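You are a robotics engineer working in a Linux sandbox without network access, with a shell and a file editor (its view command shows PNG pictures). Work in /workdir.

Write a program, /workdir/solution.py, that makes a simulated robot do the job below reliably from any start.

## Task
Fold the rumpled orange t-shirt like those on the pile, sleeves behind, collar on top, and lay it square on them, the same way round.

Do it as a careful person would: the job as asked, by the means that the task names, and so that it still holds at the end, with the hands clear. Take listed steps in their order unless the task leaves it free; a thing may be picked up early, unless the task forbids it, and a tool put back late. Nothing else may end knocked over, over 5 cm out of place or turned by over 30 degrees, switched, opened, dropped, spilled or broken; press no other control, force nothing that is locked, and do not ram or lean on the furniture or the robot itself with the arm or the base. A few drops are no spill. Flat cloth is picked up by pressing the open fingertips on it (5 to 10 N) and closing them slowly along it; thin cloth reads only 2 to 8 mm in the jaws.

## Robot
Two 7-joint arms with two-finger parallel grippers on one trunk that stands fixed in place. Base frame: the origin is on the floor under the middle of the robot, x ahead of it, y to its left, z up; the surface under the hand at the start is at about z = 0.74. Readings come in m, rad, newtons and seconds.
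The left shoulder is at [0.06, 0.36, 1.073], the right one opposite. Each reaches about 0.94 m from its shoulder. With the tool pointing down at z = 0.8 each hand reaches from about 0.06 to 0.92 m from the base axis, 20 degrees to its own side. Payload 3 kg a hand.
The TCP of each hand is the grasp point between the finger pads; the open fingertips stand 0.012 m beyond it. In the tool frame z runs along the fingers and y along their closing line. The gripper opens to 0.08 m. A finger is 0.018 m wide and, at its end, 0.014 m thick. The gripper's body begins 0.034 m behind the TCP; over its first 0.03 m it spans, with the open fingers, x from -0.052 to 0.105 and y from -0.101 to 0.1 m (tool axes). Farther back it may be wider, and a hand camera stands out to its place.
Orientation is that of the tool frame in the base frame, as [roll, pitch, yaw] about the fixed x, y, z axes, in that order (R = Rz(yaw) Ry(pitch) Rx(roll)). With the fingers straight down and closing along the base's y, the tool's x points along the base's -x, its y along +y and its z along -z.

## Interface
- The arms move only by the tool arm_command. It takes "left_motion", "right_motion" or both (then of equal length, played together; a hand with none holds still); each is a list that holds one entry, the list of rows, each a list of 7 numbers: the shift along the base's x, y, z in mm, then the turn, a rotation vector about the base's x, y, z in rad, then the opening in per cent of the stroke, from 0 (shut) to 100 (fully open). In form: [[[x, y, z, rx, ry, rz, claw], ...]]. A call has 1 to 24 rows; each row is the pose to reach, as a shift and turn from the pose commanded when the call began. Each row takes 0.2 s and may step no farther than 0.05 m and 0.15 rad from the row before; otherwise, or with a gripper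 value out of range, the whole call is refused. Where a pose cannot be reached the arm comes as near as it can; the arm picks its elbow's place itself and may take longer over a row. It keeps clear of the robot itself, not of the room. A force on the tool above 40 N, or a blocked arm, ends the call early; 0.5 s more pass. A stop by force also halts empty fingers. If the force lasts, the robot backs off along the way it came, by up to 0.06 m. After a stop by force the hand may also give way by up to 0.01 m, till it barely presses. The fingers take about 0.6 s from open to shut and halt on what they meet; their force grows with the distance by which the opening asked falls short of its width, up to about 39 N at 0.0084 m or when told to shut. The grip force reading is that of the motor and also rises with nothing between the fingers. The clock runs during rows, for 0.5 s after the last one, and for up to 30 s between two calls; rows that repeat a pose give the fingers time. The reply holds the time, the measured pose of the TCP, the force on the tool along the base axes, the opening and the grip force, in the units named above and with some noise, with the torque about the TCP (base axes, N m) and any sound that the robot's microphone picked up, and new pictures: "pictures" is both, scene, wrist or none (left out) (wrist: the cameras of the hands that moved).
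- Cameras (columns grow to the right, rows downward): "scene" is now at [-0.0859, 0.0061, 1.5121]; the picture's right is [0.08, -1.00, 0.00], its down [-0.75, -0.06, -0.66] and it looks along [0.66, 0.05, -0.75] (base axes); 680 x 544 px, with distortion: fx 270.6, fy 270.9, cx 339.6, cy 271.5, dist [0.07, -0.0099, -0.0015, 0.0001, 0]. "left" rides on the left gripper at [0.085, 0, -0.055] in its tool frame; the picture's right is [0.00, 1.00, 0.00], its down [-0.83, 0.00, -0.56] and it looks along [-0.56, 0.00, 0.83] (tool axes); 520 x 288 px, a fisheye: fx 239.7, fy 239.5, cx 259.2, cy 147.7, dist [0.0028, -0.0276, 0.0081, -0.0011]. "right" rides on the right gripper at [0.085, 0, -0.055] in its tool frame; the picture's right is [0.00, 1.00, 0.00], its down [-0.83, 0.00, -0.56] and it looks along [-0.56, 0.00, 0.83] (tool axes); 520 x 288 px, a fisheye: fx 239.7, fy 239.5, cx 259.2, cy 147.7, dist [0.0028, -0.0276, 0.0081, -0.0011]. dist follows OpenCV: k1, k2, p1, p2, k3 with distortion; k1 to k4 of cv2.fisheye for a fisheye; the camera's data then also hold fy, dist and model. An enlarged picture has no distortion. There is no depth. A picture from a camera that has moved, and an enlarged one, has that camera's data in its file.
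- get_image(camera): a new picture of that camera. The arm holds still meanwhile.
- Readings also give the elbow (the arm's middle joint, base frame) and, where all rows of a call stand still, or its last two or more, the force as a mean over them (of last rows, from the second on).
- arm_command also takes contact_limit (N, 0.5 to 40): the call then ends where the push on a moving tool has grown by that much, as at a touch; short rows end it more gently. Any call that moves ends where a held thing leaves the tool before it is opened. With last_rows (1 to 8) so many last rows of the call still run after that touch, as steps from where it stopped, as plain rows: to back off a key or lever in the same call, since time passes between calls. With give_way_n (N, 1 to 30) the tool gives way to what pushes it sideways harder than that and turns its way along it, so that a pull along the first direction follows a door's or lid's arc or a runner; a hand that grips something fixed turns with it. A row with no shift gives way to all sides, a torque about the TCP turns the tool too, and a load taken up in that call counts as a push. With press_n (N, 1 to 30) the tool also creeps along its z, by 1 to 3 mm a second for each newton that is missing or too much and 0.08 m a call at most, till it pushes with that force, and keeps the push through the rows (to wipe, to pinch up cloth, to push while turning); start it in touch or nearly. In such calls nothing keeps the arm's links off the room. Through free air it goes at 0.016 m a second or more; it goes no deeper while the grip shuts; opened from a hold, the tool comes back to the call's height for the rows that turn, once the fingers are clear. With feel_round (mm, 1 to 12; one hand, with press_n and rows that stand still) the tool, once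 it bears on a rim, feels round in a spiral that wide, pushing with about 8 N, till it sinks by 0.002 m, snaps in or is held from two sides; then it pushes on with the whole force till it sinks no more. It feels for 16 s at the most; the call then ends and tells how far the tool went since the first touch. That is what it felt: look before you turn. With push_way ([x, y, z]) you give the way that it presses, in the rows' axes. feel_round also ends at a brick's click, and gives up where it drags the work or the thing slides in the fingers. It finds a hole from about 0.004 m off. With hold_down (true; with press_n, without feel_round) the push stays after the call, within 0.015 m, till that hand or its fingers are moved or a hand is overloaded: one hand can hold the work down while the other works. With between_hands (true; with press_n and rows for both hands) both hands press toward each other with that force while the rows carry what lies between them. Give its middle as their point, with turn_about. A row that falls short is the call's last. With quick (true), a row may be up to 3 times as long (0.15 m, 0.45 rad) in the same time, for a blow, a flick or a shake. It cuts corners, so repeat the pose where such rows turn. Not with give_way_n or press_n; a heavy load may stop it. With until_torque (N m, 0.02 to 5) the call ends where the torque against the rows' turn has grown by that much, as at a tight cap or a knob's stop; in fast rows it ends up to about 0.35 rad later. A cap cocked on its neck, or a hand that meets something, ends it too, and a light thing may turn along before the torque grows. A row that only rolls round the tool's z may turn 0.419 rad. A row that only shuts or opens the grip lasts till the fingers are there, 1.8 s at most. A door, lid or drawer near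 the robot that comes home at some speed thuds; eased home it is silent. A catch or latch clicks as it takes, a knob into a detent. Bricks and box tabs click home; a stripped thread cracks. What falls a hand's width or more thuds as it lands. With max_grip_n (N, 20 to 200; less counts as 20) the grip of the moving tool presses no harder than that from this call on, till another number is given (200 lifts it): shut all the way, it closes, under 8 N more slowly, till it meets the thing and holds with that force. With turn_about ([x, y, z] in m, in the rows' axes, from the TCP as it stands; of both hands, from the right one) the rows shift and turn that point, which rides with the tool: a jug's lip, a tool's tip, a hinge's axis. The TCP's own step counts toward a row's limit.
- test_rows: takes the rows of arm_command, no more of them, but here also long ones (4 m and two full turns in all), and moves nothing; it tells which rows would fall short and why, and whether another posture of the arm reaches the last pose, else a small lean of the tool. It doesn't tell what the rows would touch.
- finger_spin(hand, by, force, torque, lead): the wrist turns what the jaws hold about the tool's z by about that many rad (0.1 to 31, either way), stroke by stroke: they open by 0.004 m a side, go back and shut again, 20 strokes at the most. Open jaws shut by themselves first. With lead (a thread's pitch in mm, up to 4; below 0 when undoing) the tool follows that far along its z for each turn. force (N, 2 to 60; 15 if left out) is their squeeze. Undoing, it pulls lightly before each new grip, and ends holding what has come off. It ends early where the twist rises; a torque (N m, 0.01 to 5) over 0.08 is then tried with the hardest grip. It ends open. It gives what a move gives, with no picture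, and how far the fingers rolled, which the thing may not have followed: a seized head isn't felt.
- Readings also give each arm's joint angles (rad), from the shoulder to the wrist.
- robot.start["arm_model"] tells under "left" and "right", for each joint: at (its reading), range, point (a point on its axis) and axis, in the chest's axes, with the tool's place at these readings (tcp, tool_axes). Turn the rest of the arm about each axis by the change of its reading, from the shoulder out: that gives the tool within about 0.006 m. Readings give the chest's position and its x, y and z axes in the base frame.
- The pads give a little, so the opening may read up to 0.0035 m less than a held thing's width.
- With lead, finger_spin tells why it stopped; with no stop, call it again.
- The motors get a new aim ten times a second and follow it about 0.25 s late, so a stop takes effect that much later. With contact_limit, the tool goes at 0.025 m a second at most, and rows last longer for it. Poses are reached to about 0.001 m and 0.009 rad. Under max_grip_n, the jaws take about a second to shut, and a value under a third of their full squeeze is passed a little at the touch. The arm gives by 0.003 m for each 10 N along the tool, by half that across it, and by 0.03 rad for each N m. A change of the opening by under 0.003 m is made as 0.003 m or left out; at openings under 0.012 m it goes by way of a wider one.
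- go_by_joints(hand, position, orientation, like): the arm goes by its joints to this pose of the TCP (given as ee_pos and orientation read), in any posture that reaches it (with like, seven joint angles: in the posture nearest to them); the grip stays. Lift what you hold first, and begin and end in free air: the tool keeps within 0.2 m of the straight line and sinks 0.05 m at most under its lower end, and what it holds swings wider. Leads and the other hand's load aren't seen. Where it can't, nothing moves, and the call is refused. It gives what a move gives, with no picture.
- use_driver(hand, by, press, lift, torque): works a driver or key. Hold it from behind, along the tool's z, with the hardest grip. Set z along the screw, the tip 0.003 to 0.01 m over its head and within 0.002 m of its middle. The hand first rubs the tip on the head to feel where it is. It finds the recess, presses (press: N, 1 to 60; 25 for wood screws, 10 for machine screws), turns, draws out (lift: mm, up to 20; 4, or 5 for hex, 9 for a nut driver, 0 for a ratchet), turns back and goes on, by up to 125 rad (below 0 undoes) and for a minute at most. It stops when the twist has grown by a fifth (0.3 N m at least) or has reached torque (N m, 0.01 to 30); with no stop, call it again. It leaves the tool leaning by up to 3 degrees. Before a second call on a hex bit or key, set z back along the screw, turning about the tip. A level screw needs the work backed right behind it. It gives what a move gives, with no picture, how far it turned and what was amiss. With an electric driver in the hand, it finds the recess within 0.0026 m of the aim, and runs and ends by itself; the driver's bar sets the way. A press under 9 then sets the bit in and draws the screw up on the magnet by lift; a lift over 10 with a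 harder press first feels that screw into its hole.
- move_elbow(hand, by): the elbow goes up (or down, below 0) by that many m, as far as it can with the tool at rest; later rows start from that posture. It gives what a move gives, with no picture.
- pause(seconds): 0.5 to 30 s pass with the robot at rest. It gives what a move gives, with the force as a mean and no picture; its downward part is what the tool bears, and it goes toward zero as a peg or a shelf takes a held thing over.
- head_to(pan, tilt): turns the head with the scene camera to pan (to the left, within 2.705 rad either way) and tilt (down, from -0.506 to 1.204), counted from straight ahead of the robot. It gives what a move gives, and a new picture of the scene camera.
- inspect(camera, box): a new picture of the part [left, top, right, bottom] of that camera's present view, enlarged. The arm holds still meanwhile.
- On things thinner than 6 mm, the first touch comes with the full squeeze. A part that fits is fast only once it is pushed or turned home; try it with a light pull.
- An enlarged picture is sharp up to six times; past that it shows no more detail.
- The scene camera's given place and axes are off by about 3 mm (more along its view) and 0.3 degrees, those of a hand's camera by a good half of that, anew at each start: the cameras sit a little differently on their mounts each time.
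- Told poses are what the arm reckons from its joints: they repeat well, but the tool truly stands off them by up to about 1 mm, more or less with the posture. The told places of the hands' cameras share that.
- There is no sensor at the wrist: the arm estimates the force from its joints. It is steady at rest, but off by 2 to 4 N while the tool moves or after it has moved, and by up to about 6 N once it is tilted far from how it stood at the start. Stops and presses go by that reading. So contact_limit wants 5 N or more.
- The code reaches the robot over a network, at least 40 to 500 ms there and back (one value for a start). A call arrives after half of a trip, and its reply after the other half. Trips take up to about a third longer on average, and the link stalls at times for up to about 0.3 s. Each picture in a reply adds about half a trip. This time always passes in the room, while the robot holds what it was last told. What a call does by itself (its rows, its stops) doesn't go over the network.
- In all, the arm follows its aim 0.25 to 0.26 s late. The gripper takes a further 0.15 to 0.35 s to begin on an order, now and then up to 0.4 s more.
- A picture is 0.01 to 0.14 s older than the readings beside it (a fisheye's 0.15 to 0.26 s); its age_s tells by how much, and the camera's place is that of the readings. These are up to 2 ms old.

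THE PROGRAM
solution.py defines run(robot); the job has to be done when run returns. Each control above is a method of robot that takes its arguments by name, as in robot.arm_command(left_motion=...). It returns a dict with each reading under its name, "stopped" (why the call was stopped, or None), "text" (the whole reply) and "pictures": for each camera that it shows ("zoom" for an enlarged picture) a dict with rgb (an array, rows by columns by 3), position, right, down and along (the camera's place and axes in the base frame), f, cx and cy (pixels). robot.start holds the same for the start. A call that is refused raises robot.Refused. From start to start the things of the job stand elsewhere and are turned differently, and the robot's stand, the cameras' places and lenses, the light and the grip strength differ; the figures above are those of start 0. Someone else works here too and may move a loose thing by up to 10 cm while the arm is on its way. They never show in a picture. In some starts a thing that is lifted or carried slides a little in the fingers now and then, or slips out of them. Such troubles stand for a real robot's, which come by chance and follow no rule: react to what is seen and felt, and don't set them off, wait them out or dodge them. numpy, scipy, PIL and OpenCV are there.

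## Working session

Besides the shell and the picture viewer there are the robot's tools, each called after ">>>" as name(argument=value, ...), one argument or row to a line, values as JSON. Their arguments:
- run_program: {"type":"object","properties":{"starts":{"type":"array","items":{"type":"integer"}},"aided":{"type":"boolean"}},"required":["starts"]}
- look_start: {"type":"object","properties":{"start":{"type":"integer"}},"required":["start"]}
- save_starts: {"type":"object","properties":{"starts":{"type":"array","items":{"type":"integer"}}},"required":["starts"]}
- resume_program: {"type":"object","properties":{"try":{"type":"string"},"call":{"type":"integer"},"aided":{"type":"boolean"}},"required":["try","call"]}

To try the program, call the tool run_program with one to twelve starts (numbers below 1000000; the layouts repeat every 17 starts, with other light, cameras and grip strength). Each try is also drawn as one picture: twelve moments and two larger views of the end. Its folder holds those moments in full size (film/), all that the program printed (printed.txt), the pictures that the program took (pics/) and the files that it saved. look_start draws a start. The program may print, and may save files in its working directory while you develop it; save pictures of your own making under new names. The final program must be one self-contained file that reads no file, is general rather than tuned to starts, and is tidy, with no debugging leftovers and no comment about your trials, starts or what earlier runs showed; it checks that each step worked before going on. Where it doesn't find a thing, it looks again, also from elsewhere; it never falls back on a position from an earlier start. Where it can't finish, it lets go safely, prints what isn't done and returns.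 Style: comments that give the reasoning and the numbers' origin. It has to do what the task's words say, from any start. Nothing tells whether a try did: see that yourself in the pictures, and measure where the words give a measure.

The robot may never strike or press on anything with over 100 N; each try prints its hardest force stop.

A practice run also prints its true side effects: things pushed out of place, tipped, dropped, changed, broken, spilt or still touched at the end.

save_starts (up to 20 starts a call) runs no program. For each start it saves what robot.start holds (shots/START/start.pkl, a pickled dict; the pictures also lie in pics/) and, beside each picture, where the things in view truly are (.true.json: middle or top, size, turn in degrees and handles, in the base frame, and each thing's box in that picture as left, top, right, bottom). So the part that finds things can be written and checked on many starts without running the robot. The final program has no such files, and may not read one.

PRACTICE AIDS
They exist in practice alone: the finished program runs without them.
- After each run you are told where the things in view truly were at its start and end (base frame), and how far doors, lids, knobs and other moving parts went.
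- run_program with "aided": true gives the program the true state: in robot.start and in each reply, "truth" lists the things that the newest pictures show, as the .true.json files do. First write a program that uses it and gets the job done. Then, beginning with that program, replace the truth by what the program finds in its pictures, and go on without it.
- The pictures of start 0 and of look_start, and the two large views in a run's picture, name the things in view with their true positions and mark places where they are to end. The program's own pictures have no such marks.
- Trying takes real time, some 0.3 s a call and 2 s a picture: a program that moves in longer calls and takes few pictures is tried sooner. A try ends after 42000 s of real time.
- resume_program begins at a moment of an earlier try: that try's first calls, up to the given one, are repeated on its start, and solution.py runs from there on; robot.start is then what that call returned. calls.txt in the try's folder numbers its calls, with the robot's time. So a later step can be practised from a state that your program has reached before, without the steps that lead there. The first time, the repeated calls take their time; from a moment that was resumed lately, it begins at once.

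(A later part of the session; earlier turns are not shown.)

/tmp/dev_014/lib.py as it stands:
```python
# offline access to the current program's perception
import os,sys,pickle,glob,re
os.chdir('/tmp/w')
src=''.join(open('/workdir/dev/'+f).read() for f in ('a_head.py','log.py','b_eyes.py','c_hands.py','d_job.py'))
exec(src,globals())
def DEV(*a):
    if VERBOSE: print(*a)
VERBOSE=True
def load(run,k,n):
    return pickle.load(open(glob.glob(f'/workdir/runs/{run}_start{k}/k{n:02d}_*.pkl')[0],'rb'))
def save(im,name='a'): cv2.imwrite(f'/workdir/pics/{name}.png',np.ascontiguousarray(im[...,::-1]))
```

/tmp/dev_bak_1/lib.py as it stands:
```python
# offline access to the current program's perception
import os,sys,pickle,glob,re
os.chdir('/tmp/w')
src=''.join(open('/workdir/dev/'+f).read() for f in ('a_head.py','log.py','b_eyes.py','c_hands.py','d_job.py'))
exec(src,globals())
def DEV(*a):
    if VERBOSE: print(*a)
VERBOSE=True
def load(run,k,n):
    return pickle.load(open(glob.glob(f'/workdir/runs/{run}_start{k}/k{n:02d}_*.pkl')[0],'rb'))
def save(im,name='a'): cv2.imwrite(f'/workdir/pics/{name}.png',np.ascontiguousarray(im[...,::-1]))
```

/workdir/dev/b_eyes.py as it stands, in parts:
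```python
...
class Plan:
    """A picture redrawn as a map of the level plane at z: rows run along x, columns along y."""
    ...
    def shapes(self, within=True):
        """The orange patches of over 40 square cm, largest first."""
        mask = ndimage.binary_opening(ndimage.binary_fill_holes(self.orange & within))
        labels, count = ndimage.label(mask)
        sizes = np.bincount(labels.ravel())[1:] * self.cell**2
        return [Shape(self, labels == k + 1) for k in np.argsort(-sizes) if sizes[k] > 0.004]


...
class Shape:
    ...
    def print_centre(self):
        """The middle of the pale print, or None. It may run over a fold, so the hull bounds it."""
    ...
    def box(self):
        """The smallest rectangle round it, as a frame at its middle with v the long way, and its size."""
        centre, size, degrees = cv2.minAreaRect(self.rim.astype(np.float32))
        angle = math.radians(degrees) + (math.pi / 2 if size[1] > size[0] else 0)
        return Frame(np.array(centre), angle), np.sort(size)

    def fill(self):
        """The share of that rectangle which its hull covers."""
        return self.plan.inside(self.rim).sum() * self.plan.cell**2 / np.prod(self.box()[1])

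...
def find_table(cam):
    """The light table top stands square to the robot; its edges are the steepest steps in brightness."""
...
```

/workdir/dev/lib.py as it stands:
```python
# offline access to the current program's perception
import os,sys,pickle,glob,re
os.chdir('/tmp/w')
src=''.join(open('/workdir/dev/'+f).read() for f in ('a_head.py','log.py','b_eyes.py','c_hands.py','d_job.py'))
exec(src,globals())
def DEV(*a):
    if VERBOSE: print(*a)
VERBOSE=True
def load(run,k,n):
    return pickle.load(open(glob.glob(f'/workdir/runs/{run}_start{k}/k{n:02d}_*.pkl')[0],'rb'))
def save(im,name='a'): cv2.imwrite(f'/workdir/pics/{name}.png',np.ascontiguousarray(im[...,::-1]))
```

```bash
cd /workdir; for s in 034_start17 034_start22 034_start26 034_start21 030_start40; do echo "== $s"; grep -v "^      T" runs/$s/full.txt | grep -B7 "^lift" | grep " rows " | sed 's/F=\[[^]]*\]//g; s/gap=[^ ]* g=[^ ]*//g' | cut -c1-300; done; grep -h "^felt" runs/03[04]_start*/full.txt | awk '{print $2}' | tr '\n' ' '; echo; grep -h "^folded" runs/03[04]_start*/full.txt | grep -o "top 0.7[0-9]*" | sort | uniq -c
```

```text
== 034_start17
[3117s t=205.6] 14 rows   | r [0.5491, -0.3806, 1.098] err=2 yaw=0.50 lean=0.00   q=[0.1, -0.2, -0.1, 2.2, -0.0, 1.1, -0.5]
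[3122s t=209.0] 10 rows   | l [0.3666, 0.1021, 0.8819] err=1 yaw=-1.56 lean=0.28   q=[0.6, -0.1, 0.1, 2.8, 0.7, 0.3, -1.5] | r [0.3697, -0.0216, 0.8831] err=1 yaw=1.58 lean=0.28   q=[0.6, 0.1, 0.2, 2.6, 0.6, 0.3, -1.3]
[3138s t=213.9] 6 rows   | l [0.3645, 0.1017, 0.7647] err=1 yaw=-1.56 lean=0.28   q=[2.9, -0.6, -2.6, 2.6, -1.5, 0.0, 0.1] | r [0.3656, -0.0223, 0.7655] err=1 yaw=1.58 lean=0.28   q=[0.5, 0.5, 0.5, 2.5, 1.0, -0.0, -1.7]
[3176s t=216.1] 4 rows {'press_n': 8, 'push_way': [0, 0, -1]}  | l [0.3649, 0.1016, 0.7577] err=7 yaw=-1.56 lean=0.28   q=[2.9, -0.6, -2.6, 2.5, -1.6, 0.0, 0.3] | r [0.366, -0.0219, 0.7581] err=7 yaw=1.59 lean=0.28   q=[0.4, 0.5, 0.5, 2.5, 1.0, -0.0, -1.7]
[3202s t=217.5] 4 rows {'press_n': 8, 'push_way': [0, 0, -1]}  | l [0.3649, 0.1015, 0.7578] err=0 yaw=-1.56 lean=0.29   q=[2.9, -0.6, -2.6, 2.5, -1.6, 0.0, 0.3] | r [0.3663, -0.0219, 0.7575] err=1 yaw=1.58 lean=0.28   q=[0.4, 0.5, 0.5, 2.5, 1.0, -0.0, -1.7]
[3274s t=219.7] 8 rows   | l [0.3741, 0.1014, 0.758] err=0 yaw=-1.56 lean=0.29   q=[2.7, -0.7, -2.4, 2.5, -1.6, 0.1, 0.1] | r [0.3753, -0.0214, 0.7575] err=0 yaw=1.59 lean=0.28   q=[0.4, 0.5, 0.5, 2.5, 1.0, -0.0, -1.7]
== 034_start22
[3311s t=232.5] 8 rows   | l [0.384, 0.1, 0.7577] err=1 yaw=-1.60 lean=0.28   q=[2.7, -0.7, -2.4, 2.5, -1.5, 0.1, 0.0] | r [0.379, -0.0229, 0.7581] err=0 yaw=1.53 lean=0.28   q=[0.6, 0.5, 0.3, 2.4, 1.1, 0.0, -1.8]
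[3364s t=234.8] 7 rows   | l [0.3813, 0.1008, 0.7628] err=3 yaw=-1.60 lean=0.28   q=[2.6, -0.8, -2.3, 2.5, -1.5, 0.3, -0.0]
[3400s t=236.6] 4 rows {'press_n': 8, 'push_way': [0, 0, -1]}  | l [0.3811, 0.1009, 0.7583] err=5 yaw=-1.61 lean=0.28   q=[2.6, -0.8, -2.3, 2.5, -1.5, 0.3, 0.0]
[3456s t=239.1] 8 rows   | l [0.3899, 0.1, 0.7585] err=1 yaw=-1.61 lean=0.28   q=[2.5, -0.8, -2.3, 2.5, -1.5, 0.3, -0.0]
== 034_start26
[2857s t=187.6] 8 rows   | l [0.3811, 0.1296, 0.7579] err=0 yaw=-1.63 lean=0.28   q=[2.7, -0.6, -2.5, 2.6, -1.4, 0.1, -0.1] | r [0.3739, 0.0058, 0.7582] err=1 yaw=1.52 lean=0.29   q=[0.6, 0.5, 0.4, 2.4, 1.0, -0.0, -1.7]
[2875s t=188.3] 1 rows   | l [0.3811, 0.1296, 0.7579] err=0 yaw=-1.63 lean=0.28   q=[2.7, -0.6, -2.5, 2.6, -1.4, 0.1, -0.1] | r [0.3739, 0.0058, 0.7582] err=0 yaw=1.52 lean=0.29   q=[0.6, 0.5, 0.4, 2.4, 1.0, -0.0, -1.7]
[2930s t=191.1] 7 rows   | l [0.3794, 0.1304, 0.7628] err=3 yaw=-1.63 lean=0.28   q=[2.6, -0.7, -2.4, 2.6, -1.4, 0.2, -0.1]
[2958s t=192.5] 4 rows {'press_n': 8, 'push_way': [0, 0, -1]}  | l [0.3795, 0.1305, 0.7581] err=5 yaw=-1.62 lean=0.28   q=[2.6, -0.7, -2.4, 2.6, -1.5, 0.2, -0.1]
[3009s t=194.7] 8 rows   | l [0.3881, 0.1301, 0.7581] err=0 yaw=-1.63 lean=0.28   q=[2.5, -0.8, -2.3, 2.6, -1.5, 0.3, -0.1]
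== 034_start21
[3193s t=228.2] 8 rows   | l [0.4866, 0.0777, 0.7586] err=1 yaw=-1.62 lean=0.28   q=[0.1, 0.6, 0.4, 2.4, 0.3, 0.1, -1.4]
[3259s t=230.4] 7 rows   | r [0.4715, -0.046, 0.7621] err=3 yaw=1.53 lean=0.28   q=[0.3, 0.5, 0.3, 2.4, 0.5, 0.1, -1.4]
[3311s t=232.1] 4 rows {'press_n': 8, 'push_way': [0, 0, -1]}  | r [0.4722, -0.0462, 0.7573] err=5 yaw=1.53 lean=0.28   q=[0.3, 0.6, 0.3, 2.4, 0.5, 0.1, -1.4]
[3371s t=234.5] 8 rows   | r [0.4814, -0.0461, 0.7574] err=1 yaw=1.53 lean=0.28   q=[0.3, 0.6, 0.3, 2.3, 0.5, 0.1, -1.4]
== 030_start40
[7746s t=485.2] 10 rows   | r [0.5503, -0.3806, 1.0987] err=2 yaw=0.50 lean=0.00   q=[0.2, -0.2, -0.2, 2.2, -0.0, 1.1, -0.5]
[7762s t=491.9] 19 rows   | l [0.4269, 0.2786, 0.7631] err=0 yaw=-2.19 lean=0.00   q=[2.1, -0.7, -2.1, 2.6, -1.4, 0.6, -1.0] | r [0.34, 0.1571, 0.763] err=0 yaw=0.96 lean=0.00   q=[0.8, 0.7, 0.3, 2.0, -0.3, 0.5, 0.4]
[7782s t=493.4] 4 rows {'press_n': 8, 'push_way': [0, 0, -1]}  | l [0.4267, 0.2786, 0.7586] err=5 yaw=-2.19 lean=0.00   q=[2.1, -0.7, -2.2, 2.6, -1.4, 0.6, -1.0] | r [0.3402, 0.1576, 0.756] err=7 yaw=0.95 lean=0.00   q=[0.8, 0.7, 0.2, 2.0, -0.3, 0.5, 0.4]
[7803s t=494.9] 4 rows {'press_n': 8, 'push_way': [0, 0, -1]}  | l [0.4269, 0.2788, 0.7558] err=3 yaw=-2.19 lean=0.00   q=[2.1, -0.7, -2.2, 2.6, -1.5, 0.6, -1.0] | r [0.3402, 0.1577, 0.7558] err=0 yaw=0.95 lean=0.01   q=[0.8, 0.7, 0.2, 2.0, -0.3, 0.5, 0.4]
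[7843s t=497.2] 8 rows   | l [0.4344, 0.2726, 0.756] err=1 yaw=-2.19 lean=0.01   q=[2.1, -0.7, -2.2, 2.6, -1.4, 0.6, -1.0] | r [0.3483, 0.1525, 0.7563] err=1 yaw=0.95 lean=0.01   q=[0.8, 0.7, 0.2, 2.0, -0.3, 0.5, 0.3]
0.7407 0.776 0.7403 0.7763 0.7402 0.7769 0.7403 0.7769 0.7401 0.7791 0.7406 0.7762 0.7401 0.7755 0.7403 0.7765 0.7404999999999999 0.7765 0.7402 0.7761 0.7404 0.777 0.7401 0.7781 0.7404 0.7762 0.7403 0.7757999999999999 0.7407 0.7765 0.7404 0.7776 0.7408 0.7777 0.7403 0.7769 0.7406 0.7404999999999999 0.7766 0.7401 0.776 0.7402 0.7767999999999999 0.7402 0.776 
      2 top 0.769
      2 top 0.77
      2 top 0.771
      5 top 0.772
     11 top 0.773
      8 top 0.774
     11 top 0.775
      4 top 0.776
     11 top 0.777
      2 top 0.778
      2 top 0.779
      2 top 0.78
      1 top 0.781
      1 top 0.783
      1 top 0.798
```

```bash
cd /workdir; mkdir -p dev/old/v34; cp dev/[a-d]_*.py dev/old/v34/; ls shots | tr '\n' ' '; cat > dev/t9.py <<'EOF'
import sys; sys.path.insert(0,'/workdir/dev')
from lib import *
for f in sorted(glob.glob('/workdir/shots/*/start.pkl'),key=lambda f:int(f.split('/')[-2])):
    s=pickle.load(open(f,'rb')); cam=s['pictures']['scene']; t=find_table(cam)
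    wide=Plan(cam,.743,(t.near-.04,t.right),(t.far-.015,t.left),.004)
    print(f.split('/')[-2],[(sh.centre.round(2).tolist(),round(sh.area,3),round(sh.fill(),2),round(sh.area/np.prod(sh.box()[1]),2),sh.box()[1].round(2).tolist(),sh.print_centre() is not None) for sh in wide.shapes()])
EOF
python3 dev/t9.py | sed 's/np.float64//g'; cat dev/fake.py
```

```text
0 1 10 11 12 13 14 15 16 2 3 4 5 6 7 8 9 0 [([0.54, -0.44], (0.045), (0.97), (0.94), [0.2, 0.23], True), ([0.59, -0.02], (0.03), (0.83), (0.73), [0.19, 0.22], False)]
1 [([0.42, -0.38], (0.044), (0.98), (0.95), [0.2, 0.23], True), ([0.42, 0.1], (0.029), (0.85), (0.76), [0.18, 0.21], False)]
2 [([0.58, -0.49], (0.043), (1.01), (0.97), [0.18, 0.24], True), ([0.53, -0.12], (0.029), (0.84), (0.73), [0.19, 0.21], False)]
3 [([0.46, -0.4], (0.044), (1.0), (0.97), [0.19, 0.24], True), ([0.49, 0.09], (0.029), (0.86), (0.75), [0.18, 0.21], False)]
4 [([0.72, -0.42], (0.046), (0.98), (0.94), [0.2, 0.24], True), ([0.73, 0.05], (0.031), (0.83), (0.72), [0.2, 0.21], False)]
5 [([0.59, -0.51], (0.044), (1.0), (0.97), [0.19, 0.24], True), ([0.56, -0.08], (0.031), (0.83), (0.74), [0.19, 0.22], False)]
6 [([0.48, -0.2], (0.044), (1.0), (0.97), [0.19, 0.24], True), ([0.49, 0.16], (0.03), (0.85), (0.76), [0.19, 0.21], False)]
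7 [([0.62, -0.28], (0.043), (1.0), (0.96), [0.18, 0.24], True), ([0.59, 0.14], (0.03), (0.83), (0.74), [0.19, 0.21], False)]
8 [([0.58, -0.41], (0.044), (0.99), (0.96), [0.19, 0.24], True), ([0.54, 0.02], (0.029), (0.84), (0.74), [0.19, 0.21], False)]
9 [([0.47, -0.45], (0.045), (0.99), (0.96), [0.19, 0.24], True), ([0.55, 0.02], (0.031), (0.86), (0.78), [0.18, 0.22], False)]
10 [([0.6, -0.36], (0.044), (1.0), (0.97), [0.19, 0.25], True), ([0.61, -0.05], (0.031), (0.82), (0.71), [0.2, 0.22], False)]
11 [([0.66, -0.44], (0.047), (0.97), (0.95), [0.2, 0.25], True), ([0.61, -0.11], (0.032), (0.83), (0.72), [0.2, 0.21], False)]
12 [([0.53, -0.31], (0.043), (0.99), (0.96), [0.19, 0.24], True), ([0.62, 0.09], (0.03), (0.85), (0.76), [0.18, 0.22], False)]
13 [([0.51, -0.28], (0.042), (0.99), (0.96), [0.19, 0.23], True), ([0.56, 0.09], (0.029), (0.87), (0.78), [0.17, 0.21], False)]
14 [([0.47, -0.36], (0.043), (1.01), (0.97), [0.18, 0.24], True), ([0.49, 0.05], (0.029), (0.84), (0.74), [0.19, 0.21], False)]
15 [([0.5, -0.41], (0.044), (1.0), (0.97), [0.19, 0.24], True), ([0.53, 0.04], (0.03), (0.83), (0.73), [0.2, 0.21], False)]
16 [([0.42, -0.42], (0.043), (1.0), (0.96), [0.18, 0.24], True), ([0.44, -0.14], (0.029), (0.85), (0.74), [0.19, 0.21], False)]
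"""Kinematic stand-in: checks the rows' form and replays a picture."""
import sys,pickle,json,runpy,numpy as np,os,math
from scipy.spatial.transform import Rotation as R
class Refused(Exception): pass
class Fake:
    Refused=Refused
    def __init__(s,k,pics=()):
        s.start=pickle.load(open(f'/workdir/shots/{k}/start.pkl','rb'))
        s.start['truth']=json.load(open(f'/workdir/shots/{k}/pics/000_scene.true.json'))['things']
        s.r=dict(s.start); s.t=0; s.pics=[pickle.load(open(f,'rb'))['cam'] for f in pics]
    def arm_command(s,pictures=None,**kw):
        r=dict(s.r); n=0
        for h in('left','right'):
            if h+'_motion' not in kw: continue
            rows=np.array(kw[h+'_motion'][0]); assert 1<=len(rows)<=24; n=len(rows)
            prev=np.zeros(7); m=3 if kw.get('quick') else 1
            for row in rows:
                assert np.linalg.norm(row[:3]-prev[:3])<=50*m,row
                assert (R.from_rotvec(row[3:6])*R.from_rotvec(prev[3:6]).inv()).magnitude()<=0.15*m
                assert np.linalg.norm(row[3:6]-prev[3:6])<=0.3*m
                prev=row
            p=np.array(r[h+'_ee_pos'])+prev[:3]/1000
            if 'press_n' in kw and p[2]<0.8: p[2]=0.7545
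            ro=R.from_rotvec(prev[3:6])*R.from_euler('xyz',r[h+'_orientation'])
            sg=1 if h=='left' else -1
            az=lambda p:math.atan2(p[1]-0.36*sg,p[0]-0.06)
            q=list(r[h+'_joint angles']); q[6]+=sg*(prev[5]-az(p)+az(r[h+'_ee_pos'])); r[h+'_joint angles']=q
            r[h+'_ee_pos']=[round(float(v),4) for v in p]; r[h+'_orientation']=list(ro.as_euler('xyz'))
            r[h+'_finger_gap']=max(0.004,prev[6]*0.0008); r[h+'_grip_force']=25 if prev[6]<1 else 0
            r[h+'_wrist_force']=[0,0,6 if 'press_n' in kw else 0]
        s.t+=n*0.2+0.7; r['t']=round(s.t,1); s.r=r
        return r
    def test_rows(s,**kw): return {'text':'all rows can be reached','stopped':None}
    def inspect(s,camera,box):
        assert box[2]>box[0] and box[3]>box[1]
        return {'pictures':{'zoom':s.pics[0] if s.pics else s.start['pictures'][camera]},'truth':s.start['truth'],'stopped':None}
    def get_image(s,camera):
        return {'pictures':{camera:s.start['pictures'][camera]},'truth':s.start['truth'],'stopped':None}
    def head_to(s,pan,tilt): return {**s.r,'pictures':s.start['pictures']}
    def pause(s,seconds): return s.r
if __name__=='__main__':
    pics=[os.path.abspath(f) for f in sys.argv[1:] if f.endswith('.pkl')]
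    os.makedirs('/tmp/fk',exist_ok=True); os.chdir('/tmp/fk')
    for k in [int(a) for a in sys.argv[1:] if a.isdigit()]: print('=====',k); runpy.run_path('/workdir/solution.py')['run'](Fake(k,pics))
```

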